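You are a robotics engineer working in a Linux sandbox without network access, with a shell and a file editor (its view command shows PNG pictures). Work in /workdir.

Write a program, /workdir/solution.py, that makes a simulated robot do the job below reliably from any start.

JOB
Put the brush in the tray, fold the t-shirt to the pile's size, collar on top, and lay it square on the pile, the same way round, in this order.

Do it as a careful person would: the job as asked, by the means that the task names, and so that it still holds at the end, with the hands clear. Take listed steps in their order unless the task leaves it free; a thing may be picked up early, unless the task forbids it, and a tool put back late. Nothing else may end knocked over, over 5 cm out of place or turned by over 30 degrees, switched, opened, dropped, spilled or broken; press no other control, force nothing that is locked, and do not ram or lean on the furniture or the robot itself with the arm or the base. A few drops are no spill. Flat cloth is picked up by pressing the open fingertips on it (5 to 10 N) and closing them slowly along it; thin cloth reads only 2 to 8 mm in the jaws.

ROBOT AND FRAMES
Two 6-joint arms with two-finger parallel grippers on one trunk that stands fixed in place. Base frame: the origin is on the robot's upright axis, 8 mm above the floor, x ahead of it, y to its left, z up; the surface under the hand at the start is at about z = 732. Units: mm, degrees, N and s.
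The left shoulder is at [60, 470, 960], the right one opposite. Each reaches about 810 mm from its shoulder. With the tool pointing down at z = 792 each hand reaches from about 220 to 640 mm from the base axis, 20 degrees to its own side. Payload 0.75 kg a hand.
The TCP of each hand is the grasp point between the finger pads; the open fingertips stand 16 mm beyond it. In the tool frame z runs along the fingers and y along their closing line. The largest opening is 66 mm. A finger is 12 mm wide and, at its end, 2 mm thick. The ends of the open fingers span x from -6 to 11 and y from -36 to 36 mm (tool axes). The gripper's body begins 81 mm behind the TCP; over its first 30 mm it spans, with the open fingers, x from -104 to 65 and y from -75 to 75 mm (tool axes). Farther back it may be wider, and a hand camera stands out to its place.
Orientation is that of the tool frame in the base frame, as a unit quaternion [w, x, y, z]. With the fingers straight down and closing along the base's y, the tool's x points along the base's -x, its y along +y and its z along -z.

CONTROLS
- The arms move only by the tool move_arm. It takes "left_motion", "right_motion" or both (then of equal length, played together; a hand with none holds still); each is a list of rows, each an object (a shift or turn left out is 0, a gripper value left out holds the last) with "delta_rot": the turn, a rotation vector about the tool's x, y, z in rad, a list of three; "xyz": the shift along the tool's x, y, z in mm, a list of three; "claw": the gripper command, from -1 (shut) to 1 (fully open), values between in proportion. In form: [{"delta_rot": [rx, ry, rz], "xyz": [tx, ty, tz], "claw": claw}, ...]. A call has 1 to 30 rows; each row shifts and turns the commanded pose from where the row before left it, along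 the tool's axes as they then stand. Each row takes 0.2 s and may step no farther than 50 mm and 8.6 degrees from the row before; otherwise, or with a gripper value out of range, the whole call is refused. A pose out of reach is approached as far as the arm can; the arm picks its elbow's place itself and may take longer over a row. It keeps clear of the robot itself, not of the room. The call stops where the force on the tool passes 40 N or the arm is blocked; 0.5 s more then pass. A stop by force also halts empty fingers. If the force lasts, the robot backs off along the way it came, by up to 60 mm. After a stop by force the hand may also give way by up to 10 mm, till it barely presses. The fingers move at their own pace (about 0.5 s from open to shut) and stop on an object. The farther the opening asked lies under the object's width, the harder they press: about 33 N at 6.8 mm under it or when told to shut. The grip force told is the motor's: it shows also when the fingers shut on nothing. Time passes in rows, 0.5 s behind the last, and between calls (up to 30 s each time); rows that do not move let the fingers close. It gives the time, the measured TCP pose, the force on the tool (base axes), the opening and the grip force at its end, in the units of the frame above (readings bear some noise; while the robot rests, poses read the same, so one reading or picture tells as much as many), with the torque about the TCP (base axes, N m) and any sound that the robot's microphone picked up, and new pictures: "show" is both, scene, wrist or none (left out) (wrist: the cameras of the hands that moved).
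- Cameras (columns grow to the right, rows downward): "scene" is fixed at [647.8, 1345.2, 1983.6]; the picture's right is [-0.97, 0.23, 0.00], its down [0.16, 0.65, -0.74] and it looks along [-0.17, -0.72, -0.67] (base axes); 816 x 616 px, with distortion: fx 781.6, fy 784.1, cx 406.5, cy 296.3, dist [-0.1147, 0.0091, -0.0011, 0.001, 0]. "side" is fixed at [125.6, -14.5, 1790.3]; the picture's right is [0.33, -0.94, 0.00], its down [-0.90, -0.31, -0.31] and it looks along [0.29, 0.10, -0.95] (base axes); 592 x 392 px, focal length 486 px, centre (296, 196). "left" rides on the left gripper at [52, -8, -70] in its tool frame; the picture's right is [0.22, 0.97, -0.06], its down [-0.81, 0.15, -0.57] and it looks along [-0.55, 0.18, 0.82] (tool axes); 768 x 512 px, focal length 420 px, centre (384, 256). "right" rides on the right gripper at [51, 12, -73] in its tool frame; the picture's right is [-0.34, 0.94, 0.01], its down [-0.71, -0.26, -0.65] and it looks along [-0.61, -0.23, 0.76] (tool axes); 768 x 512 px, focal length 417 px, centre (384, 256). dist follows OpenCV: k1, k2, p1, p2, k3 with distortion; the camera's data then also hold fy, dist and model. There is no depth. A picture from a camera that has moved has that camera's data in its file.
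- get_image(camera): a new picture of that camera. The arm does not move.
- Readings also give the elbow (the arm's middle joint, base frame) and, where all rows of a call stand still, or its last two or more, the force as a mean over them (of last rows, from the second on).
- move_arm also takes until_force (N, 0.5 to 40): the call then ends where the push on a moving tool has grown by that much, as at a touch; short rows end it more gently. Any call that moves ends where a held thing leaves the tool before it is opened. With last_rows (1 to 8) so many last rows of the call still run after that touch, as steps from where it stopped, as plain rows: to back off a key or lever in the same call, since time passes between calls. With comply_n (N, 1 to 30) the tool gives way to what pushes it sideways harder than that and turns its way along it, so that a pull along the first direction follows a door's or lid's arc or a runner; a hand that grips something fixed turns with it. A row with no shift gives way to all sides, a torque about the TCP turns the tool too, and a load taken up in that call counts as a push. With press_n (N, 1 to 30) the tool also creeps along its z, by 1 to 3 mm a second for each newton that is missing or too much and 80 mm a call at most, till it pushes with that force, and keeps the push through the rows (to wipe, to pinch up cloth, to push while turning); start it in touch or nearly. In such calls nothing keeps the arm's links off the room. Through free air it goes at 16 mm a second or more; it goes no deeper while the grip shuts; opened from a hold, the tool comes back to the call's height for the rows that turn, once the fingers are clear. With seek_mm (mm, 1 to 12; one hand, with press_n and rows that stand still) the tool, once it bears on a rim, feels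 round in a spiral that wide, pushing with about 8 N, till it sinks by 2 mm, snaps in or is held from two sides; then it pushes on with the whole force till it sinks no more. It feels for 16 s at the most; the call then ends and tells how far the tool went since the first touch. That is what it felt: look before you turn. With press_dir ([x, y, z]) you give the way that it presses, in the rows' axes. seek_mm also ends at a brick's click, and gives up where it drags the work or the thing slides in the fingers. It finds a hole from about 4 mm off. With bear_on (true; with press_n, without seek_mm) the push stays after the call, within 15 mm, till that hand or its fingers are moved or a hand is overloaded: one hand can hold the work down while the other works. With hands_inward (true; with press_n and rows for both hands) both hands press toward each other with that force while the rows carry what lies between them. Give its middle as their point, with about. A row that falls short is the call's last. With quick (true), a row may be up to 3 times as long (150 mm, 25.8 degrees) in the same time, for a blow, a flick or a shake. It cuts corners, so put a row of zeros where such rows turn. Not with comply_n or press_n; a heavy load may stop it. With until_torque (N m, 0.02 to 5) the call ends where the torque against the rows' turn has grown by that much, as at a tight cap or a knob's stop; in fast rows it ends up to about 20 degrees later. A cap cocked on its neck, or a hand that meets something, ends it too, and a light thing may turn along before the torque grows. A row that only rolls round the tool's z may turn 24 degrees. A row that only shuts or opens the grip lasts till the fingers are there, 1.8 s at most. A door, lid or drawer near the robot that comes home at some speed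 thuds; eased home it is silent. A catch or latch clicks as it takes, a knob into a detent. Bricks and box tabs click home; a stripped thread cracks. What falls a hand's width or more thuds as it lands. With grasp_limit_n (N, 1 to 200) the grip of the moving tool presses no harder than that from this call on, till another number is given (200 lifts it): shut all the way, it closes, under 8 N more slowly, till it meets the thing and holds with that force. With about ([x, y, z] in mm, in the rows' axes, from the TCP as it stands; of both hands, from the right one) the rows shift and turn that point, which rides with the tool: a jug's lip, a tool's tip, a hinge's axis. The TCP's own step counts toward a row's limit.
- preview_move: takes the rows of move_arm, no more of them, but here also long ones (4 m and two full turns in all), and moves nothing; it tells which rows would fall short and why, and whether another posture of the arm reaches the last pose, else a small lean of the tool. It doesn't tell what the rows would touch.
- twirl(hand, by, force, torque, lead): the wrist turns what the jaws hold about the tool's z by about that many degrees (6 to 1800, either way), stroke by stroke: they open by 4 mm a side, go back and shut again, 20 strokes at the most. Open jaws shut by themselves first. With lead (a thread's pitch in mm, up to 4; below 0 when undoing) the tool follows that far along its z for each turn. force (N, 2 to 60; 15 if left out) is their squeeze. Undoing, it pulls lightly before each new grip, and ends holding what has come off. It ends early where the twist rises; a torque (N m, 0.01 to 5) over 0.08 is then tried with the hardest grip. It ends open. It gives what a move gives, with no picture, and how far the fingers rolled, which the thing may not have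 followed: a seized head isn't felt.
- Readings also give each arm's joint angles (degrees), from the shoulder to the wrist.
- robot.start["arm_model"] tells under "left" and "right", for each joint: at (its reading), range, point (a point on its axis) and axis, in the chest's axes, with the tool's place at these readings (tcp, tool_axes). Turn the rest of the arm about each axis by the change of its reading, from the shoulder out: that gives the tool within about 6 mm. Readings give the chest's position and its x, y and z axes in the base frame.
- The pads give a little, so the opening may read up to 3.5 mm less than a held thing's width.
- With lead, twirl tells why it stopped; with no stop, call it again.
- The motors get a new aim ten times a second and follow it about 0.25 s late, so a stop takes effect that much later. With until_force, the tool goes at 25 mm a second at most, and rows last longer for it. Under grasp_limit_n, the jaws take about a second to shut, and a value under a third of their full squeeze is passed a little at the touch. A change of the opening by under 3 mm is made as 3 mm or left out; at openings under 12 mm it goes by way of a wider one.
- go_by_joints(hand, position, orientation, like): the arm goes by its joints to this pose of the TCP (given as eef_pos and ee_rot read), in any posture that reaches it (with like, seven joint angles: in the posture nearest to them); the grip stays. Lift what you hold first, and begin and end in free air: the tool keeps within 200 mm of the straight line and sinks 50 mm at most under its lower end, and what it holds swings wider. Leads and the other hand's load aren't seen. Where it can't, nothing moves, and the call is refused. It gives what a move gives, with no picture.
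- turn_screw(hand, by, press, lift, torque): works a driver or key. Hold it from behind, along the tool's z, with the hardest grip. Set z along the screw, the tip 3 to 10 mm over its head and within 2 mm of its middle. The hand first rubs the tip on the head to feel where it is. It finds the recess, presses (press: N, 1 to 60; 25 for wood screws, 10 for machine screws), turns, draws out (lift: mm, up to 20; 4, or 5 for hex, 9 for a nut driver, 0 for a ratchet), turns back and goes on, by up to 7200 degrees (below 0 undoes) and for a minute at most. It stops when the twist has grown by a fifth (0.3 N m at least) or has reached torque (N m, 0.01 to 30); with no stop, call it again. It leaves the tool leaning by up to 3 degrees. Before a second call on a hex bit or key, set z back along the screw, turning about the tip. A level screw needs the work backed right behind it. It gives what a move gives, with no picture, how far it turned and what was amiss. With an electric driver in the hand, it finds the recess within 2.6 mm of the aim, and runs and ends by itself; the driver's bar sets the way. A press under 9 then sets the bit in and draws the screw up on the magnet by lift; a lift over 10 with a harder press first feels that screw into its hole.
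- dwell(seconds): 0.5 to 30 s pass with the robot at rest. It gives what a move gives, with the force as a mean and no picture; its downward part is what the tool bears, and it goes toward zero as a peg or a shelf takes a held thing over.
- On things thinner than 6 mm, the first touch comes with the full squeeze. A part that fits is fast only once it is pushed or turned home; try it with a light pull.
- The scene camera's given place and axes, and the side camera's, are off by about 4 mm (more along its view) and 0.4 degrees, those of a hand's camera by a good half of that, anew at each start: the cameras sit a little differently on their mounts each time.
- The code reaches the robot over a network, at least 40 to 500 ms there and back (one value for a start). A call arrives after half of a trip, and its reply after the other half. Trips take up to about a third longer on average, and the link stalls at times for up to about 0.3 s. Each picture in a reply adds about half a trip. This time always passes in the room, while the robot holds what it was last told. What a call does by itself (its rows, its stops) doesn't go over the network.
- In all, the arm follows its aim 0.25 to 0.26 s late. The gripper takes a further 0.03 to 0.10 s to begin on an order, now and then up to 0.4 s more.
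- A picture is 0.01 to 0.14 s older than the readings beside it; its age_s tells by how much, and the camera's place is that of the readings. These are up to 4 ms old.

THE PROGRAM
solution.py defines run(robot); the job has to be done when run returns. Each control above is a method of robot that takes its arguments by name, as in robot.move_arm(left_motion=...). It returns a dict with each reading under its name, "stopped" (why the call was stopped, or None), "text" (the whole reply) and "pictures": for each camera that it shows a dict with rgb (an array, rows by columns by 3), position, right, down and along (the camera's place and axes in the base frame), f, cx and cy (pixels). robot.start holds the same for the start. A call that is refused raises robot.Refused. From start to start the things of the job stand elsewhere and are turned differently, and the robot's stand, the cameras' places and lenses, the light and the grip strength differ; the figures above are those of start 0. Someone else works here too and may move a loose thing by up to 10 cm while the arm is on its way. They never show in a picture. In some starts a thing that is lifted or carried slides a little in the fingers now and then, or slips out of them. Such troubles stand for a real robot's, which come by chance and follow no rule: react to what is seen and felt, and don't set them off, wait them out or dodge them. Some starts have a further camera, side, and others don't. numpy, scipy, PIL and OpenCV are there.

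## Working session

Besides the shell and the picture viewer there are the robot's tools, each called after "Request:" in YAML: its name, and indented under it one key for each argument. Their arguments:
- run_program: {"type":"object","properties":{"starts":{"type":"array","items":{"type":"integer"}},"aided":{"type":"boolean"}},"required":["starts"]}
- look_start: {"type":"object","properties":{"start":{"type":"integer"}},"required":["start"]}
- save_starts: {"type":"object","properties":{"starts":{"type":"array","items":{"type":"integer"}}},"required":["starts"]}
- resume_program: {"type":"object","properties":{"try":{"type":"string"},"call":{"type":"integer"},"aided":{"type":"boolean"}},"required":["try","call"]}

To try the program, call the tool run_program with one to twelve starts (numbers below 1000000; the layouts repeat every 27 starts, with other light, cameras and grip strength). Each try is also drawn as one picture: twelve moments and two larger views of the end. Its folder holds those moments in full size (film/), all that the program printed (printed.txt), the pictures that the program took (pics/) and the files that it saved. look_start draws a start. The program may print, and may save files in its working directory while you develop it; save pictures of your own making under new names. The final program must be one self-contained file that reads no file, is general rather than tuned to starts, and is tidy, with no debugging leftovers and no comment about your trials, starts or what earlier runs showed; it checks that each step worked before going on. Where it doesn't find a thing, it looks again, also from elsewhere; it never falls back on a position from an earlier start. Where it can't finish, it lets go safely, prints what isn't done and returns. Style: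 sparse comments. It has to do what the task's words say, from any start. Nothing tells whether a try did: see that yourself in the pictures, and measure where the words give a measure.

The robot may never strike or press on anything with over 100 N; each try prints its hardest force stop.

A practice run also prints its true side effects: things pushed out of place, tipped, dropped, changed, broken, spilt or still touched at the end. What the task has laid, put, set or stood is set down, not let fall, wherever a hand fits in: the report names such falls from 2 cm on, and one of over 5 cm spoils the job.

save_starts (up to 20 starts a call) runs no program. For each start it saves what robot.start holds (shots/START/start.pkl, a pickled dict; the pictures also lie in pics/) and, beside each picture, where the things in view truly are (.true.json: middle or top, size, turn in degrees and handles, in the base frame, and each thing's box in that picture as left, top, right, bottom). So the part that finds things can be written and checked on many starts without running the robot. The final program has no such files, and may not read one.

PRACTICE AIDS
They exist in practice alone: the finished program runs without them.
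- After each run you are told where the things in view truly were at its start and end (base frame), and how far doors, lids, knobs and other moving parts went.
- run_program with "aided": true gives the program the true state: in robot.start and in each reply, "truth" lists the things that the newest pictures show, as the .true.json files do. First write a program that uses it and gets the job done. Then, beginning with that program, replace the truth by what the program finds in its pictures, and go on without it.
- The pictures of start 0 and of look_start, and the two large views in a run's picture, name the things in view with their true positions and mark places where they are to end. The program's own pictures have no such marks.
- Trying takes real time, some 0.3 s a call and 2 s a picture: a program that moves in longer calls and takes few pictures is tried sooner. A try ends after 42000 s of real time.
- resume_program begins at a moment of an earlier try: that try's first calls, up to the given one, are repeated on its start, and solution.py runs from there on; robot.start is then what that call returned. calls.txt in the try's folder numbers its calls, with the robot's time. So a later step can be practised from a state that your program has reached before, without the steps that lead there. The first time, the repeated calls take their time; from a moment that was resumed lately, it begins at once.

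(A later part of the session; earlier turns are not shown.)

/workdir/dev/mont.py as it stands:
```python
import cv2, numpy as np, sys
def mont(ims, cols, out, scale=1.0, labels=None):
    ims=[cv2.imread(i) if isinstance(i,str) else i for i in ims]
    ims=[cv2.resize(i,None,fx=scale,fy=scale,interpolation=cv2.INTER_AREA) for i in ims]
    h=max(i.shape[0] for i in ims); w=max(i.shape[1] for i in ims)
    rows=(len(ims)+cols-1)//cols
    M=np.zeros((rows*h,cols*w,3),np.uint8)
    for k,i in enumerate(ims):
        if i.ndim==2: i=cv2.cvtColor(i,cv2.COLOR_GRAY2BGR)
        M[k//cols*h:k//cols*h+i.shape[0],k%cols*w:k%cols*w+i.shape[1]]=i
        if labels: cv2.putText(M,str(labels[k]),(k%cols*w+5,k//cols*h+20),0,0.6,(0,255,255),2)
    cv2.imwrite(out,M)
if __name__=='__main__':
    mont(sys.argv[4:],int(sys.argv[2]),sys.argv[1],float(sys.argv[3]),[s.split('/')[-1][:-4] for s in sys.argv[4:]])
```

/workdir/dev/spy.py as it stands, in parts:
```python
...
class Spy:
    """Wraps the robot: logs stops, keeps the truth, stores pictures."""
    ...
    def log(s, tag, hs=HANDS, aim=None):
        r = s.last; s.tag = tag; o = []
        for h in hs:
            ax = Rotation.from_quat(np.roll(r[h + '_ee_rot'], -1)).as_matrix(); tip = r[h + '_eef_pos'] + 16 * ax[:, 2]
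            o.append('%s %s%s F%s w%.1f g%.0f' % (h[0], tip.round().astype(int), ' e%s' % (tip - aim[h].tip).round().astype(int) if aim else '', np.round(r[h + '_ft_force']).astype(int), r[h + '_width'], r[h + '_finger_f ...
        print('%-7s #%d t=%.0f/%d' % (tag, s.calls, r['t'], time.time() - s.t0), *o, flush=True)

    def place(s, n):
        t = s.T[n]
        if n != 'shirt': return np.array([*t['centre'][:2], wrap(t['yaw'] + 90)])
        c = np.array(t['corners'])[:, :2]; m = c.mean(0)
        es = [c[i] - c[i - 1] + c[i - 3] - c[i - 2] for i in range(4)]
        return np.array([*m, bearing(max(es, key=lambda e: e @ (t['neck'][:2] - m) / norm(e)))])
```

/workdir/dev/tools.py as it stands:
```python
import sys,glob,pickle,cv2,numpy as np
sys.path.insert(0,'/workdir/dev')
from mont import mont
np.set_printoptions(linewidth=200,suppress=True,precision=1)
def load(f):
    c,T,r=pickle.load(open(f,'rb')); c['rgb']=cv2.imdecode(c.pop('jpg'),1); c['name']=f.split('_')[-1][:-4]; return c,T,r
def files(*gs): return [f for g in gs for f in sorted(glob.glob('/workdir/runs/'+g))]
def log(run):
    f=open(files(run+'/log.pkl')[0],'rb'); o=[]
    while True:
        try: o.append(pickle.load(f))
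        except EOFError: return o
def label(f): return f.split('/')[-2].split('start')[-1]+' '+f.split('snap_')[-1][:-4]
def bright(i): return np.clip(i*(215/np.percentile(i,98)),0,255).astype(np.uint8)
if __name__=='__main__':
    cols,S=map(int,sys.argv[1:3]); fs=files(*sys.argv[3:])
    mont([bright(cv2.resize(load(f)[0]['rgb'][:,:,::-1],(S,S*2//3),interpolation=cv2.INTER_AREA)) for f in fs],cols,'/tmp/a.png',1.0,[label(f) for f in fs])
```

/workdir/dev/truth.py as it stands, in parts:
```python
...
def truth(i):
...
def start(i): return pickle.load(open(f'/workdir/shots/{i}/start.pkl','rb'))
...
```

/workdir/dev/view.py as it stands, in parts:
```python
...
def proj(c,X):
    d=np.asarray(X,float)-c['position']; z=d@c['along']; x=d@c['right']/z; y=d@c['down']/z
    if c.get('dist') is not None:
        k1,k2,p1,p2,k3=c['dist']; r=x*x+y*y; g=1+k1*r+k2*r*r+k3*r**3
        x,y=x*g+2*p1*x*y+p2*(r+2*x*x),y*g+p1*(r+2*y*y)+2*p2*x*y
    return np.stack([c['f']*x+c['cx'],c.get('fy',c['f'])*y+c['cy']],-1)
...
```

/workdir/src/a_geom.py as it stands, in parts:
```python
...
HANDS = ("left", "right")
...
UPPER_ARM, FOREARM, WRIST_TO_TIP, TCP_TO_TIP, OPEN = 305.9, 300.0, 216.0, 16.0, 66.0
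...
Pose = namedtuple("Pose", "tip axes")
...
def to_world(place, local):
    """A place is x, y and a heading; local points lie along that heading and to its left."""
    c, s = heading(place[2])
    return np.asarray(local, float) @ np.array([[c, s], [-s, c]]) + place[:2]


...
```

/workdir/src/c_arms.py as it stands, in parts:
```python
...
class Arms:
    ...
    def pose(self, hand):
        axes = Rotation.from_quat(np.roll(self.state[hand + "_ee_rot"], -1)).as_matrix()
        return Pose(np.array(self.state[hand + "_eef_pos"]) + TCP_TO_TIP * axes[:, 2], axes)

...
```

Request:
run_program:
  starts: [4,7,16,24,28,35]
  aided: true

```text
start 4: the program ran to its end; ended at 24 s after 25 calls; force stops 1, the hardest at 44 N; side effects: none; picture: runs/014_start4/film.png
truly, at the start (base frame, mm): brush middle [686.0, -326.0, 764.0], turned -107.0 degrees; tray top [243.0, 352.0, 751.0], turned -90.0 degrees; blue work t-shirt middle [377.0, 22.0, 752.0], its own corners (two of the hem, then the upper outer ends) [[233.0, -192.0, 749.0], [233.0, 237.0, 750.0], [343.0, 342.0, 750.0], [343.0, -297.0, 750.0]], the middle of its top edge [229.0, 22.0, 756.0], 59% lying open; tray middle [243.0, 352.0, 759.0], turned -90.0 degrees
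truly, at the end (base frame, mm): brush middle [686.0, -326.0, 764.0], turned -107.0 degrees; tray top [243.0, 352.0, 751.0], turned -90.0 degrees; blue work t-shirt middle [377.0, 22.0, 752.0], its own corners (two of the hem, then the upper outer ends) [[233.0, -192.0, 749.0], [233.0, 237.0, 750.0], [343.0, 342.0, 750.0], [343.0, -297.0, 750.0]], the middle of its top edge [229.0, 22.0, 756.0], 59% lying open; tray middle [243.0, 352.0, 759.0], turned -90.0 degrees; folded blue work t-shirt middle [379.0, -457.0, 779.0], turned -96.0 degrees; folded blue work t-shirt middle [390.0, -474.0, 758.0], turned -99.0 degrees; spray bottle middle [745.0, -142.0, 882.0], turned 158.0 degrees; ear plug carton middle [804.0, -324.0, 775.0], turned -85.0 degrees; glasses case middle [592.0, -563.0, 766.0], turned -104.0 degrees; ear plug carton middle [807.0, -433.0, 777.0], turned -87.0 degrees; glasses case middle [678.0, -558.0, 817.0], turned 177.0 degrees; glasses case middle [740.0, -548.0, 766.0], turned -88.0 degrees; ear plug carton middle [811.0, -518.0, 775.0], turned -90.0 degrees
6.930630177426102
h35     #15 t=13/12 l [280 -97 786] e[ 1 -2  4] F[-1 -2  3] w66.0 g0 r [469 -92 788] e[1 2 6] F[2 1 2] w66.0 g0
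   ! 24 h35 ['stopped in row 2 (left hand): the force on the tool passed its limit at 44 N (the readings are from after the stop); the commanded pose is now the measured one']
[20 12  4  0  0  0  0] [ 3  3  2 13 30  4 20] [20 13  5  2  1  1  2] [ 3  4  3  9 21  3  8]

start 7: the program ran to its end; ended at 37 s after 26 calls; force stops 1, the hardest at 40 N; side effects: none; picture: runs/014_start7/film.png
truly, at the start (base frame, mm): brush middle [705.0, -316.0, 751.0], turned 10.0 degrees; tray top [330.0, 232.0, 736.0], turned -94.0 degrees; blue work t-shirt middle [438.0, -108.0, 736.0], its own corners (two of the hem, then the upper outer ends) [[279.0, -310.0, 734.0], [312.0, 117.0, 734.0], [429.0, 213.0, 735.0], [379.0, -423.0, 735.0]], the middle of its top edge [290.0, -96.0, 740.0], 59% lying open; folded blue work t-shirt middle [386.0, -569.0, 764.0], turned -99.0 degrees; folded blue work t-shirt middle [396.0, -585.0, 742.0], turned -101.0 degrees; tray middle [330.0, 232.0, 744.0], turned -94.0 degrees; glasses case middle [605.0, -690.0, 750.0], turned -82.0 degrees
truly, at the end (base frame, mm): brush middle [705.0, -316.0, 751.0], turned 10.0 degrees; tray top [330.0, 232.0, 736.0], turned -94.0 degrees; blue work t-shirt middle [438.0, -108.0, 736.0], its own corners (two of the hem, then the upper outer ends) [[279.0, -310.0, 734.0], [312.0, 117.0, 734.0], [429.0, 213.0, 735.0], [379.0, -423.0, 735.0]], the middle of its top edge [290.0, -96.0, 740.0], 59% lying open; tray middle [330.0, 232.0, 744.0], turned -94.0 degrees; folded blue work t-shirt middle [386.0, -569.0, 764.0], turned -99.0 degrees; folded blue work t-shirt middle [396.0, -585.0, 742.0], turned -101.0 degrees; ear plug carton middle [789.0, -505.0, 759.0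], turned -62.0 degrees; glasses case middle [605.0, -690.0, 750.0], turned -82.0 degrees; glasses case middle [684.0, -681.0, 750.0], turned -87.0 degrees; ear plug carton middle [832.0, -594.0, 763.0], turned -91.0 degrees; glasses case middle [756.0, -704.0, 750.0], turned -92.0 degrees; spray bottle middle [803.0, -128.0, 867.0], turned 175.0 degrees; ear plug carton middle [830.0, -679.0, 763.0], turned -94.0 degrees
22.906661981740676
h35     #16 t=21/15 l [539   1 771] e[ 1 -1  4] F[0 0 3] w65.9 g0 r [352  10 760] e[ 2 -6 -7] F[1 2 3] w65.9 g0
   ! 25 h35 ['stopped in row 2 (right hand): the force on the tool passed its limit at 40 N (the readings are from after the stop); the commanded pose is now the measured one']
[19 12  4  0  0  0  0] [ 4  3  3 10 20  3  7] [18 10  2  1  1  2  2] [ 3  2  4 17 29  4 12]

start 16: the program ran to its end; ended at 31 s after 25 calls; force stops 1, the hardest at 42 N; side effects: none; picture: runs/014_start16/film.png
truly, at the start (base frame, mm): brush middle [652.0, -115.0, 757.0], turned -12.0 degrees; tray top [239.0, 362.0, 743.0], turned -88.0 degrees; blue work t-shirt middle [383.0, 36.0, 743.0], its own corners (two of the hem, then the upper outer ends) [[246.0, -182.0, 740.0], [233.0, 246.0, 741.0], [339.0, 354.0, 742.0], [358.0, -284.0, 742.0]], the middle of its top edge [235.0, 32.0, 747.0], 59% lying open; tray middle [239.0, 362.0, 750.0], turned -88.0 degrees; folded blue work t-shirt middle [375.0, -456.0, 770.0], turned -80.0 degrees; folded blue work t-shirt middle [391.0, -457.0, 749.0], turned -82.0 degrees
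truly, at the end (base frame, mm): brush middle [652.0, -115.0, 757.0], turned -12.0 degrees; tray top [239.0, 362.0, 743.0], turned -88.0 degrees; blue work t-shirt middle [383.0, 36.0, 743.0], its own corners (two of the hem, then the upper outer ends) [[246.0, -182.0, 740.0], [233.0, 246.0, 741.0], [339.0, 354.0, 742.0], [358.0, -284.0, 742.0]], the middle of its top edge [235.0, 32.0, 747.0], 59% lying open; tray middle [239.0, 362.0, 750.0], turned -88.0 degrees; folded blue work t-shirt middle [391.0, -457.0, 749.0], turned -82.0 degrees; folded blue work t-shirt middle [375.0, -456.0, 770.0], turned -80.0 degrees; ear plug carton middle [820.0, -289.0, 767.0], turned -89.0 degrees; glasses case middle [602.0, -532.0, 812.0], turned 91.0 degrees; ear plug carton middle [826.0, -406.0, 767.0], turned -85.0 degrees; glasses case middle [701.0, -534.0, 756.0], turned -91.0 degrees; glasses case middle [763.0, -523.0, 756.0], turned -86.0 degrees; ear plug carton middle [833.0, -491.0, 767.0], turned -88.0 degrees; spray bottle middle [751.0, 111.0, 873.0], turned -6.0 degrees
6.330016955715477
h35     #15 t=18/14 l [292 -85 779] e[ 4 -2  5] F[ 0 -1  3] w66.0 g0 r [483 -76 780] e[5 2 6] F[1 0 3] w66.0 g0
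   ! 24 h35 ['stopped in row 2 (left hand): the force on the tool passed its limit at 42 N (the readings are from after the stop); the commanded pose is now the measured one']
[18 11  3  1  1  1  1] [ 3  4  3 19 35  6 18] [20 14  4  0  0  0  0] [ 2  4  3  7 18  2  9]

start 24: the program ran to its end; ended at 19 s after 19 calls; force stops 1, the hardest at 40 N; side effects: none; picture: runs/014_start24/film.png
truly, at the start (base frame, mm): brush middle [715.0, -362.0, 752.0], turned 1.0 degrees; tray top [367.0, 202.0, 737.0], turned -90.0 degrees; blue work t-shirt middle [502.0, -128.0, 737.0], its own corners (two of the hem, then the upper outer ends) [[358.0, -343.0, 734.0], [358.0, 86.0, 735.0], [467.0, 191.0, 736.0], [468.0, -447.0, 736.0]], the middle of its top edge [353.0, -128.0, 741.0], 59% lying open; tray middle [367.0, 202.0, 744.0], turned -90.0 degrees; folded blue work t-shirt middle [503.0, -631.0, 764.0], turned -92.0 degrees; folded blue work t-shirt middle [515.0, -644.0, 743.0], turned -94.0 degrees
truly, at the end (base frame, mm): brush middle [715.0, -362.0, 752.0], turned 1.0 degrees; tray top [367.0, 202.0, 737.0], turned -90.0 degrees; blue work t-shirt middle [502.0, -128.0, 737.0], its own corners (two of the hem, then the upper outer ends) [[358.0, -343.0, 734.0], [358.0, 86.0, 735.0], [467.0, 191.0, 736.0], [468.0, -447.0, 736.0]], the middle of its top edge [353.0, -128.0, 741.0], 59% lying open; tray middle [367.0, 202.0, 744.0], turned -90.0 degrees; ear plug carton middle [891.0, -457.0, 764.0], turned -36.0 degrees; folded blue work t-shirt middle [503.0, -631.0, 764.0], turned -92.0 degrees; folded blue work t-shirt middle [515.0, -644.0, 743.0], turned -94.0 degrees; ear plug carton middle [907.0, -571.0, 764.0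], turned -118.0 degrees; glasses case middle [716.0, -715.0, 806.0], turned 159.0 degrees; glasses case middle [803.0, -708.0, 751.0], turned -93.0 degrees; glasses case middle [865.0, -698.0, 758.0], turned -88.0 degrees; ear plug carton middle [936.0, -668.0, 764.0], turned -90.0 degrees
1083.2775242755415
   ! 18 mid ['stopped in row 2 (left hand): the force on the tool passed its limit at 40 N (the readings are from after the stop); the commanded pose is now the measured one']
[21 13  5  2  1  2  2] [ 3  3  4 11 19  5 12] [22 10  5  0  0  1  0] [ 3  2  2  8 16  4  9]

start 28: the program ran to its end; ended at 32 s after 26 calls; force stops 2, the hardest at 72 N; side effects: none; picture: runs/014_start28/film.png
truly, at the start (base frame, mm): brush middle [708.0, -141.0, 763.0], turned 135.0 degrees; tray top [243.0, 384.0, 747.0], turned -89.0 degrees; blue work t-shirt middle [383.0, 56.0, 748.0], its own corners (two of the hem, then the upper outer ends) [[243.0, -160.0, 745.0], [236.0, 268.0, 746.0], [343.0, 375.0, 746.0], [355.0, -263.0, 746.0]], the middle of its top edge [235.0, 54.0, 752.0], 59% lying open; tray middle [243.0, 384.0, 755.0], turned -89.0 degrees; folded blue work t-shirt middle [355.0, -410.0, 775.0], turned -85.0 degrees; spray bottle middle [772.0, 84.0, 878.0], turned 40.0 degrees; folded blue work t-shirt middle [372.0, -416.0, 754.0], turned -88.0 degrees
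truly, at the end (base frame, mm): brush middle [708.0, -141.0, 763.0], turned 135.0 degrees; tray top [243.0, 384.0, 747.0], turned -89.0 degrees; blue work t-shirt middle [383.0, 56.0, 748.0], its own corners (two of the hem, then the upper outer ends) [[243.0, -160.0, 745.0], [236.0, 268.0, 746.0], [343.0, 375.0, 746.0], [355.0, -263.0, 746.0]], the middle of its top edge [235.0, 54.0, 752.0], 59% lying open; tray middle [243.0, 384.0, 755.0], turned -89.0 degrees; ear plug carton middle [762.0, -298.0, 773.0], turned -53.0 degrees; folded blue work t-shirt middle [372.0, -416.0, 754.0], turned -88.0 degrees; folded blue work t-shirt middle [355.0, -410.0, 775.0], turned -85.0 degrees; glasses case middle [603.0, -514.0, 768.0], turned -80.0 degrees; ear plug carton middle [821.0, -391.0, 773.0], turned -86.0 degrees; spray bottle middle [772.0, 84.0, 878.0], turned 40.0 degrees
   ! 1 start ['stopped in row 10 (right hand): the force on the tool passed its limit at 72 N (the readings are from after the stop); the commanded pose is now the measured one']
2.901747548511037
h35     #16 t=18/14 l [286 -62 778] e[-1  0  0] F[ 1 -3  2] w66.0 g0 r [481 -63 778] e[ 4 -4  0] F[2 0 2] w66.0 g0
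   ! 25 h35 ['stopped in row 2 (left hand): the force on the tool passed its limit at 44 N (the readings are from after the stop); the commanded pose is now the measured one']
[23 14  6  1  0  0  0] [ 4  3  4 10 28  4 19] [21 12  4  1  1  1  1] [ 4  3  3  9 19  5  8]

start 35: the program crashed; ended at 26 s after 14 calls; force stops 0; side effects: none; picture: runs/014_start35/film.png
truly, at the start (base frame, mm): brush middle [696.0, -171.0, 751.0], turned 95.0 degrees; tray top [264.0, 175.0, 736.0], turned -83.0 degrees; blue work t-shirt middle [436.0, -136.0, 737.0], its own corners (two of the hem, then the upper outer ends) [[319.0, -366.0, 734.0], [268.0, 59.0, 735.0], [364.0, 176.0, 735.0], [440.0, -457.0, 735.0]], the middle of its top edge [289.0, -154.0, 741.0], 59% lying open; tray middle [264.0, 175.0, 744.0], turned -83.0 degrees
truly, at the end (base frame, mm): brush middle [696.0, -171.0, 751.0], turned 95.0 degrees; tray top [264.0, 175.0, 736.0], turned -83.0 degrees; blue work t-shirt middle [436.0, -136.0, 737.0], its own corners (two of the hem, then the upper outer ends) [[319.0, -366.0, 734.0], [268.0, 59.0, 735.0], [364.0, 176.0, 735.0], [440.0, -457.0, 735.0]], the middle of its top edge [289.0, -154.0, 741.0], 59% lying open; tray middle [264.0, 175.0, 744.0], turned -83.0 degrees; spray bottle middle [778.0, 79.0, 867.0], turned -88.0 degrees
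19.89796652391505
   ! 12 mid ['stopped in row 28 (right hand): the arm was blocked (hand on the other arm); the commanded pose is now the measured one']
   ! 13 mid ['stopped in row 7 (right hand): the arm was blocked (hand on the other arm); the commanded pose is now the measured one']
   ! 14 mid ['right hand out of reach, approached as far as the arm can: row 4 (row 4: the arm would meet the other arm; short by 19.0 mm and 8.0 degrees)']
Traceback (most recent call last):
  File "solution.py", line 381, in run
    A.fly({h: R[h][0] for h in HANDS}, zt + 110); shot('h110', HANDS)
    ~~~~~^^^^^^^^^^^^^^^^^^^^^^^^^^^^^^^^^^^^^^^
  File "solution.py", line 305, in fly
    raise Trouble("an arm is held up on its way")
<run_path>.Trouble: an arm is held up on its way
```

```bash
cd /workdir && ls runs/014_start28/film runs/014_start35/film | tr '\n' ' '; python3 - <<'EOF'
import sys; sys.path.insert(0,'/workdir/dev'); from tools import *
from truth import start
s=start(28); print(s['right_eef_pos'],s['left_eef_pos'],s['right_ee_rot'],s['left_ee_rot'])
for n,kw,r in log('014_start28')[:2]+log('014_start35')[3:5]:
    for h in ('left','right'): print(r['t'],h,np.array(r[h+'_eef_pos']),np.array(r[h+'_joint angles']),np.array(r[h+'_ft_force']))
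f=files('014_start28/film/0[01]*','014_start35/film/0[79]*')
mont(f,2,'/tmp/a.png',.7,[x.split('/')[-1] for x in f])
print(np.array([[*start(i)['left_eef_pos'],*start(i)['right_eef_pos']] for i in range(0,40,3)]).round().astype(int).T)
EOF
```

```text
runs/014_start28/film: 00_0s.png 01_5s.png 02_5s.png 03_10s.png 04_10s.png 05_16s.png 06_16s.png 07_24s.png 08_24s.png 09_30s.png 10_30s.png 11_32s.png  runs/014_start35/film: 00_0s.png 01_0s.png 02_4s.png 03_4s.png 04_4s.png 05_13s.png 06_13s.png 07_21s.png 08_21s.png 09_21s.png 10_26s.png 11_26s.png [337.2, -102.9, 1017.1] [467.3, 296.2, 980.9] [-0.007, -0.003, 1.0, -0.008] [-0.01, 0.002, 1.0, 0.004]
3.1 left [ 401.7  339.  1046.5] [  7.8  12.8   0.   81.8  25.6 105.5  28.9] [-0.5  0.3  0.5]
3.1 right [ 447.1 -495.5 1069.8] [-17.5  16.2   0.   73.1  29.2 109.4  34.9] [10.7 -3.3  2.2]
3.9 left [ 399.7  338.2 1047.3] [  7.9  12.8   0.   81.9  26.  106.   28.9] [ 8.9 -0.7  1.9]
3.9 right [ 446.1 -496.2 1078.2] [-17.4  16.2   0.   71.4  29.1 110.9  35.6] [-11.1   9.7  -7.4]
21.1 left [427.8 -34.9 925.6] [53.3 44.8  0.  48.9  2.3 65.3 69.3] [ 5.1 -7.4 -0.5]
21.1 right [ 487.3 -146.8  855.3] [ 38.8  33.5   0.   82.   -6.1  50.3 -34.9] [-3.1 -2.6  0.8]
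23.4 left [400.3 -55.1 905.4] [57.1 47.   0.  48.3 -0.2 65.  62. ] [  6.6 -12.5   0.7]
23.4 right [ 486.4 -166.6  850.4] [ 38.1  33.1   0.   83.6  -8.9  51.7 -59.6] [-1.  -0.5 -1.1]
[[ 373  355  372  352  274  310  275  421  286  350  377  374  351  392]
 [ 262  221  248   -2   93  172   90  279   37  229  179  186   38  141]
 [ 978 1056 1007  964 1072 1057 1067 1026 1043 1050  993 1014  986  974]
 [ 330  328  330  498  332  279  328  340  418  343  330  338  498  316]
 [-125 -130 -125 -468 -120  -71 -130  -91 -310  -76 -126  -99 -468 -158]
 [1018 1055 1026  954  994 1037 1013  998 1011  980 1043 1026  975 1064]]
```

View /tmp/a.png

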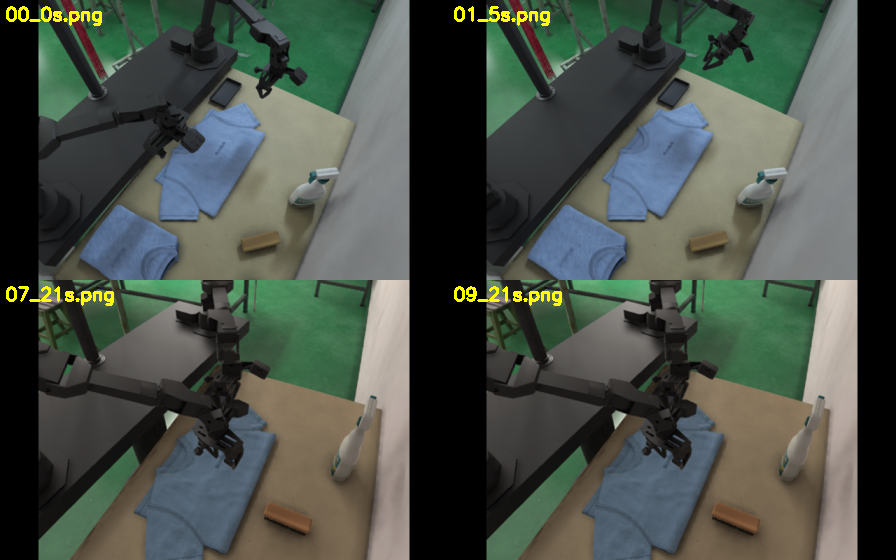

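```bash
cd /workdir
cat > dev/tmpl.py <<'EOF'
exec(open('/workdir/src/a_geom.py').read()+open('/workdir/dev/spy.py').read())
import sys; sys.path.insert(0,'/workdir/dev'); from tools import *; from truth import *; from view import proj
def rect(c,pl,z,hx,hy,k):
    g=np.stack(np.meshgrid(np.arange(-hx,hx,1/k),np.arange(-hy,hy,1/k)),-1); X=np.dstack([to_world(pl,g),0*g[...,0]+z]); uv=proj(c,X).astype(np.float32)
    return cv2.remap(c['rgb'][:,:,::-1],uv[...,0],uv[...,1],1)
def grid(im,hx,hy,k):
    im=np.ascontiguousarray(bright(im))
    for x in range(-300,301,50):
        for y in range(-300,301,50): cv2.circle(im,(int((x+hx)*k),int((y+hy)*k)),1 if x or y else 3,(0,0,255),-1)
    return im
if __name__=='__main__':
  acc={'shirt':[],'pile':[]}
  for i in range(40):
    S=Spy.__new__(Spy); S.T=truth(i); zt=S.T['tray']['foot_top_z'][0]; c=start(i)['pictures']['side']
    acc['shirt'].append(rect(c,S.place('shirt')+[0,0,90],zt+6,340,190,1.5))
    if len(S.T['piles'])==2: S.T['pile']=S.T['piles'][1]; acc['pile'].append(rect(c,S.place('pile')+[0,0,90],zt+40,150,190,1.5))
  a=grid(np.percentile(acc['shirt'],65,axis=0),340,190,1.5); b=grid(np.percentile(acc['pile'],65,axis=0),150,190,1.5)
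  ims=[]
  for f in files('013_start*/*near_right*','014_start[47]/*near_right*'):
    c,S.T,r=load(f); zt=S.T['tray']['foot_top_z'][0]; ims.append(grid(rect(c,S.place('pile')+[0,0,90],zt+40,183.5,210,1),183.5,210,1))
  o=np.hstack([a,b]); q=np.hstack(ims); cv2.imwrite('/tmp/a.png',np.vstack([o[:,:q.shape[1]],q]))
EOF
python3 dev/tmpl.py
```

```text
(no output)
```

View /tmp/a.png

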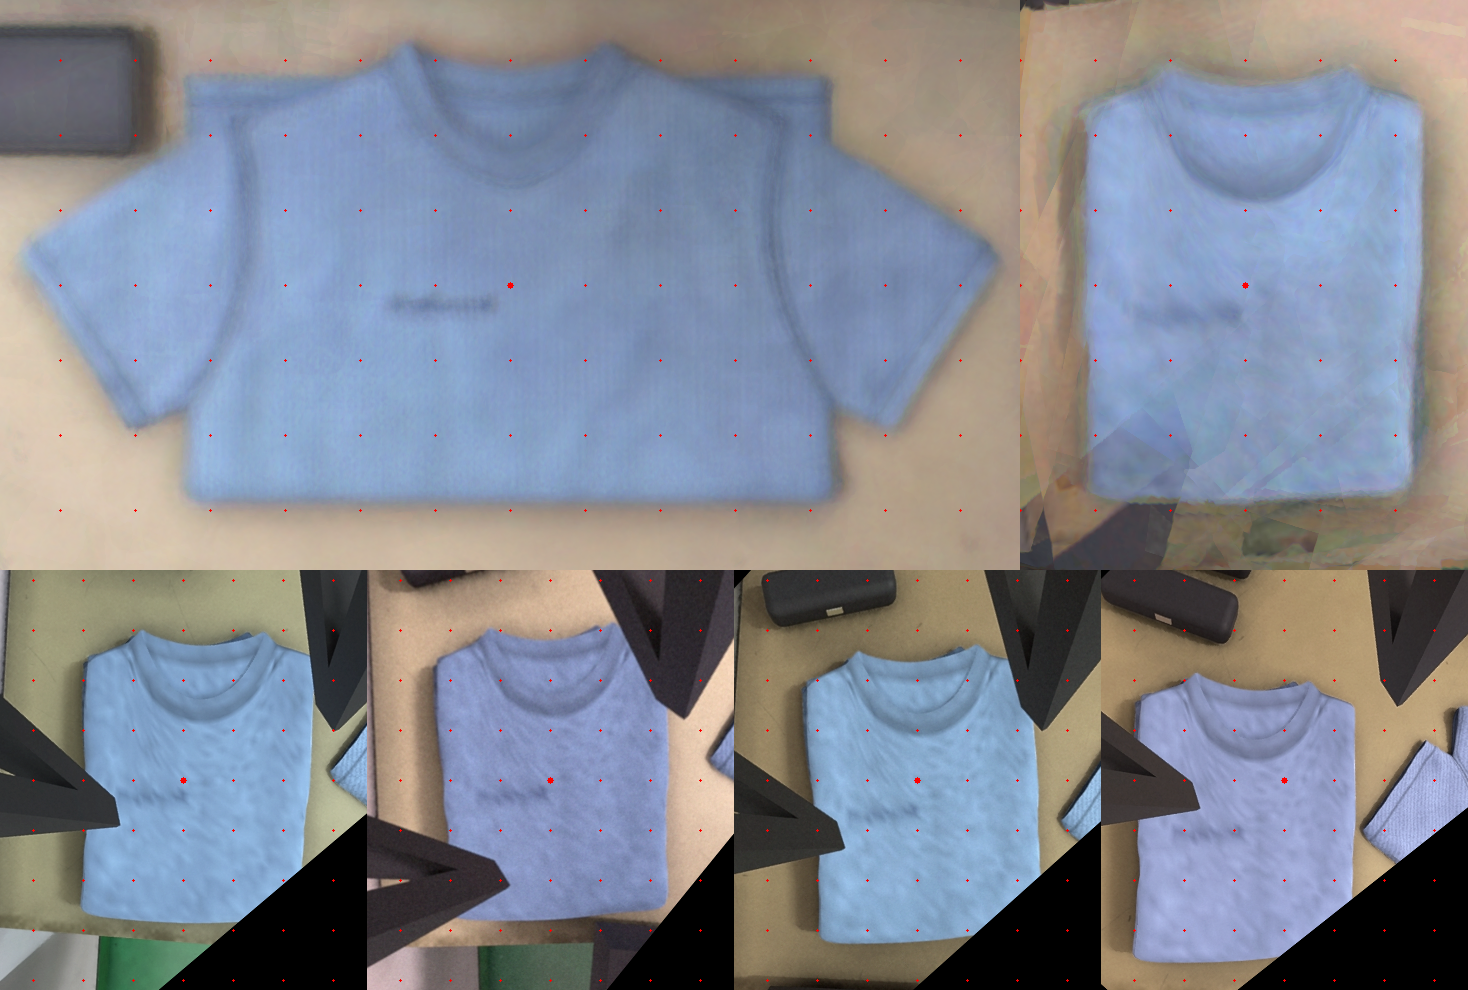

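```bash
cd /workdir && cat > dev/col.py <<'EOF'
exec(open('/workdir/dev/tmpl.py').read().split("if __name__")[0])
def stats(c,T):
    S=Spy.__new__(Spy); S.T=T; zt=T['tray']['foot_top_z'][0]; im=cv2.GaussianBlur(c['rgb'].astype(np.float32),(0,0),1)+3
    F=np.dstack([np.log(im[...,2]/im[...,0]),np.log(im[...,1]/np.sqrt(im[...,0]*im[...,2])),np.log(im.mean(2))])
    def at(pl,loc,z,dark=False):
        X=np.c_[to_world(pl,loc),np.full(len(loc),z)]; X=X[(X-c['position'])@c['along']>30]; uv=proj(c,X).round().astype(int)
        k=(uv>=0).all(1)&(uv<im.shape[1::-1]).all(1)
        if k.sum()<.5*len(loc): return np.full(3,np.nan)
        f=F[uv[k,1],uv[k,0]]; 
        if not dark: f=f[f[:,2]>np.percentile(F[...,2],85)-.6]
        return np.median(f,0) if len(f)>.3*len(loc) else np.full(3,np.nan)
    G=lambda a,b,c,d:np.random.rand(200,2)*[b-a,d-c]+[a,c]
    sh=S.place('shirt')
    return np.array([at(sh,G(-200,-155,-300,100),zt),at(sh,G(-120,120,-200,200),zt+8),at(S.place('brush'),G(-35,35,-6,6),T['brush']['foot_top_z'][1]),at(S.place('tray'),G(-60,60,-20,20),zt+15,True)])
np.set_printoptions(precision=2)
for f in files('014_start4/*right.pkl','014_start24/*left.pkl'):
    c,T,r=load(f); s=stats(c,T); print(label(f).ljust(20),s[0],*(s[1:]-s[0]))
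A=np.array([stats(c,truth(i)) for i in range(40) for n,c in start(i)['pictures'].items()])
for k,n in enumerate(['table','cloth','brush','tray']):
    print(n,*np.nanpercentile(A[:,k]-(A[:,0] if k else 0),[0,5,50,95,100],axis=0).T)
print('cloth abs',*np.nanpercentile(A[:,1],[0,5,50,95,100],axis=0).T)
print('tray t',np.nanpercentile((A[:,3,0]-A[:,0,0])/(A[:,1,0]-A[:,0,0]),[0,5,50,95,100]))
EOF
python3 dev/col.py
```

```text
4 001_start_right    [nan nan nan] [nan nan nan] [nan nan nan] [nan nan nan]
4 005_wide_right     [nan nan nan] [nan nan nan] [nan nan nan] [nan nan nan]
4 009_near_right     [nan nan nan] [nan nan nan] [nan nan nan] [nan nan nan]
4 011_mid_right      [nan nan nan] [nan nan nan] [nan nan nan] [nan nan nan]
4 013_h110_right     [nan nan nan] [nan nan nan] [nan nan nan] [nan nan nan]
4 015_h35_right      [nan nan nan] [nan nan nan] [nan nan nan] [nan nan nan]
24 002_start_left    [-0.18 -0.04  5.06] [0.53 0.01 0.07] [nan nan nan] [ 0.28  0.01 -0.21]
24 004_wide_left     [nan nan nan] [nan nan nan] [nan nan nan] [nan nan nan]
24 008_near_left     [nan nan nan] [nan nan nan] [nan nan nan] [nan nan nan]
24 010_mid_left      [-0.18 -0.04  5.06] [ 0.53  0.01 -0.01] [-0.58  0.1  -0.28] [ 0.11  0.02 -1.34]
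table [-0.52 -0.4  -0.22 -0.07  0.26] [-0.09 -0.05  0.03  0.11  0.15] [4.39 4.73 4.94 5.11 5.41]
cloth [0.04 0.47 0.59 0.72 0.75] [-0.17 -0.12 -0.05  0.02  0.05] [-0.27 -0.23 -0.1   0.13  0.2 ]
brush [-0.88 -0.73 -0.52 -0.36 -0.01] [-0.08 -0.04  0.06  0.15  0.24] [-0.66 -0.61 -0.45 -0.24 -0.12]
tray [-0.2   0.23  0.31  0.4   0.45] [-0.14 -0.1  -0.05  0.    0.01] [-1.04 -0.9  -0.61 -0.23 -0.1 ]
cloth abs [0.12 0.22 0.36 0.48 0.59] [-0.13 -0.1  -0.02  0.05  0.11] [4.49 4.68 4.85 5.09 5.32]
tray t [-5.57  0.44  0.54  0.62  0.65]
```

```bash
cd /workdir && cat > src/d_eyes.py <<'EOF'


# ---------------------------------------------------------------- seeing

HIDDEN, TABLE, CLOTH, WOOD, GREY, OTHER = range(6)
CELL = 5.0
FLOOR_PLAN = np.stack(np.meshgrid(np.arange(50, 1000, CELL), np.arange(-950, 700, CELL), indexing="ij"), -1)
FINGER = np.array([[x, y, 1] for x in (-8, 13) for y in (-1, 5)] + [[x, y, -60] for x in (-34, 34) for y in (-1, 45)])


def grown(mask, size):
    return cv2.dilate(mask.astype(np.uint8), cv2.getStructuringElement(cv2.MORPH_ELLIPSE, (size, size))) > 0


def opened(mask, size):
    return grown(~grown(~mask, size), size)


def commonest(samples):
    counts, bounds = np.histogram(samples[:, 0], 100, (-1, 1))
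    peak = bounds[np.convolve(counts, [1, 2, 3, 2, 1], "same").argmax()] + 0.01
    return np.median(samples[abs(samples[:, 0] - peak) < 0.06], 0)


class View:
    """A picture with its camera's place. A hand's camera may be off by a turn about the fingertips."""

    def __init__(self, name, picture, pose=None, width=OPEN):
        self.name, self.on_hand = name, pose is not None
        self.position = np.array(picture["position"], float)
        self.axes = np.stack([picture[k] for k in ("right", "down", "along")], 1)
        self.pivot = pose.tip if self.on_hand else self.position
        self.doubt = np.repeat([3.5, 4.0] if self.on_hand else [0.35, 4.0], 3)
        self.focal = np.array([picture["f"], picture.get("fy") or picture["f"]])
        self.centre = np.array([picture["cx"], picture["cy"]])
        self.dist = np.zeros(5) if picture.get("dist") is None else np.array(picture["dist"], float)
        red, green, blue = np.log(cv2.split(cv2.GaussianBlur(picture["rgb"].astype(np.float32), (0, 0), 1.0) + 3))
        self.colours = np.dstack([blue - red, green - (red + blue) / 2, (red + green + blue) / 3])
        self.fingers = np.zeros(red.shape, np.uint8)
        for side in (-1, 1) if self.on_hand else ():
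            finger = pose.tip + (FINGER + (0, width / 2, 0)) * (1, side, 1) @ pose.axes.T
            cv2.fillConvexPoly(self.fingers, cv2.convexHull(self.project(finger).astype(np.int32)), 1)
        self.labels = self.blueness = None

    def project(self, points):
        d = (points - self.position) @ self.axes
        x, y = np.moveaxis(d[..., :2] / np.maximum(d[..., 2:], 1), -1, 0)
        k1, k2, p1, p2, k3 = self.dist
        r = np.minimum(x * x + y * y, 1)
        scale = 1 + r * (k1 + r * (k2 + r * k3)) + np.clip(2 * (p1 * y + p2 * x), -0.1, 0.1)
        return np.stack([x * scale + p2 * r, y * scale + p1 * r], -1) * self.focal + self.centre - 0.5

    def rays(self, pixels):
        flat = ((pixels + 0.5 - self.centre) / self.focal).reshape(-1, 1, 2)
        flat = cv2.undistortPoints(flat, np.eye(3), self.dist).reshape(-1, 2)
        return np.column_stack([flat, np.ones(len(flat))]) @ self.axes.T

    def sample(self, image, xy, z):
        pixels = self.project(np.dstack([xy, np.full(xy.shape[:2], z)])).clip(-9, 9999).astype(np.float32)
        return cv2.remap(image, pixels, None, cv2.INTER_NEAREST)

    def bright_colours(self, z):
        colours = self.sample(self.colours, FLOOR_PLAN[35:140, 60:290], z).reshape(-1, 3)
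        return colours[(colours[:, 2] > np.percentile(self.colours[..., 2], 90) - 0.8) & (abs(colours[:, 1]) < 0.22)]

    def classify(self, table, cloth):
        blue = self.blueness = (self.colours[..., 0] - table[0]) / (cloth[0] - table[0])
        green = self.colours[..., 1] - table[1] - blue.clip(0, 1) * (cloth[1] - table[1])
        light = self.colours[..., 2] - table[2]
        plain = abs(green) < 0.13
        self.labels = np.select(
            [self.fingers > 0, (blue < -0.38) & (light > -1.3) & (abs(green) < 0.3), plain & (blue < 0.26) & (light > -0.9),
             plain & (blue > 0.76) & (light > -1.0), plain & (light < 0)],
            [HIDDEN, WOOD, TABLE, CLOTH, GREY], OTHER).astype(np.uint8)
EOF
cat > dev/seg.py <<'EOF'
exec(open('/workdir/src/a_geom.py').read()+open('/workdir/src/d_eyes.py').read()+open('/workdir/dev/spy.py').read())
import sys; sys.path.insert(0,'/workdir/dev'); from tools import *; from truth import *
PAL=np.array([[60,0,60],[150,200,200],[255,120,0],[0,100,255],[90,90,90],[0,160,0]],np.uint8)
def hpose(r,h):
    ax=Rotation.from_quat(np.roll(r[h+'_ee_rot'],-1)).as_matrix(); return Pose(r[h+'_eef_pos']+16*ax[:,2],ax)
def mk(c,r,n): return View(n,c,hpose(r,n),r[n+'_width']) if n in HANDS else View(n,c)
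def views(run,pat='*'):
    V=[]
    for f in files(run+'/snap_'+pat):
        c,T,r=load(f); v=mk(c,r,c['name']); v.T=T; v.tag=label(f); v.rgb=c['rgb']; v.r=r; V.append(v)
    return V
if __name__=='__main__':
  ims=[]
  for run in ('014_start4','014_start24','014_start35','014_start28'):
    V=views(run)
    for n in ('left','right','scene','side'):
        s=np.vstack([v.bright_colours(740) for v in V[:8] if v.name==n]); t=commonest(s[s[:,0]<.03]); c=commonest(s[s[:,0]>t[0]+.42])
        print(run,n,(t*100).round(),(c*100).round(),[tuple((commonest(s[s[:,0]<.03])[::2]*100).astype(int).tolist()) for s in (v.bright_colours(740) for v in V if v.name==n) if (s[:,0]<.03).sum()>50])
        for v in V:
            if v.name==n: v.classify(t,c)
    ims+=[cv2.resize(PAL[v.labels]//2+v.rgb[:,:,::-1]//2,(340,227),interpolation=cv2.INTER_AREA) for v in V[6:10]+V[11:12]]
  mont(ims,5,'/tmp/a.png')
EOF
python3 dev/seg.py
```

```text
014_start4 left [-39.   4. 477.] [ 27.  -1. 495.] [(-39, 475), (-38, 477), (-36, 488), (-39, 472), (-40, 471), (-38, 469)]
014_start4 right [-38.   8. 457.] [ 38.   2. 477.] [(-38, 453), (-37, 463), (-37, 453), (-38, 453), (-38, 462), (-38, 456)]
014_start4 scene [-39.   2. 475.] [ 32.   1. 484.] [(-39, 474), (-39, 474)]
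014_start4 side [-47.   1. 465.] [ 29.  -2. 477.] [(-46, 465), (-47, 464)]
014_start24 left [-17.  -4. 514.] [ 35.  -3. 511.] [(-17, 509), (-16, 520), (-15, 516), (-17, 503)]
014_start24 right [-25.   1. 495.] [ 29.  -2. 511.] [(-25, 501), (-24, 492), (-23, 489), (-20, 504)]
014_start24 scene [-21.  -2. 485.] [ 30.  -2. 490.] [(-21, 479), (-21, 488)]
014_start24 side [-13.   3. 510.] [ 34.   1. 517.] [(-12, 512), (-12, 508)]
014_start35 left [-18.   2. 482.] [ 43.   1. 470.] [(-18, 481), (-18, 489), (-18, 477), (-18, 482)]
014_start35 right [-33.   3. 448.] [ 42.  -3. 450.] [(-33, 446), (-32, 457), (-32, 463), (-33, 453)]
014_start35 scene [-37.   4. 471.] [ 31.   2. 461.] [(-36, 471), (-36, 471)]
014_start35 side [-38.   5. 469.] [ 34.   1. 467.] [(-38, 469), (-38, 469)]
014_start28 left [-28.  10. 490.] [ 34.   0. 491.] [(-28, 487), (-28, 491), (-27, 490), (-29, 488), (-36, 437), (-37, 436)]
014_start28 right [-43.   5. 473.] [ 34.  -5. 478.] [(-43, 471), (-41, 476), (-42, 472), (-42, 486), (-42, 481), (-42, 475)]
014_start28 scene [-13.   8. 508.] [ 45.  -1. 494.] [(-13, 507), (-13, 507)]
014_start28 side [-33.   2. 494.] [ 39. -11. 500.] [(-33, 491), (-32, 495)]
```

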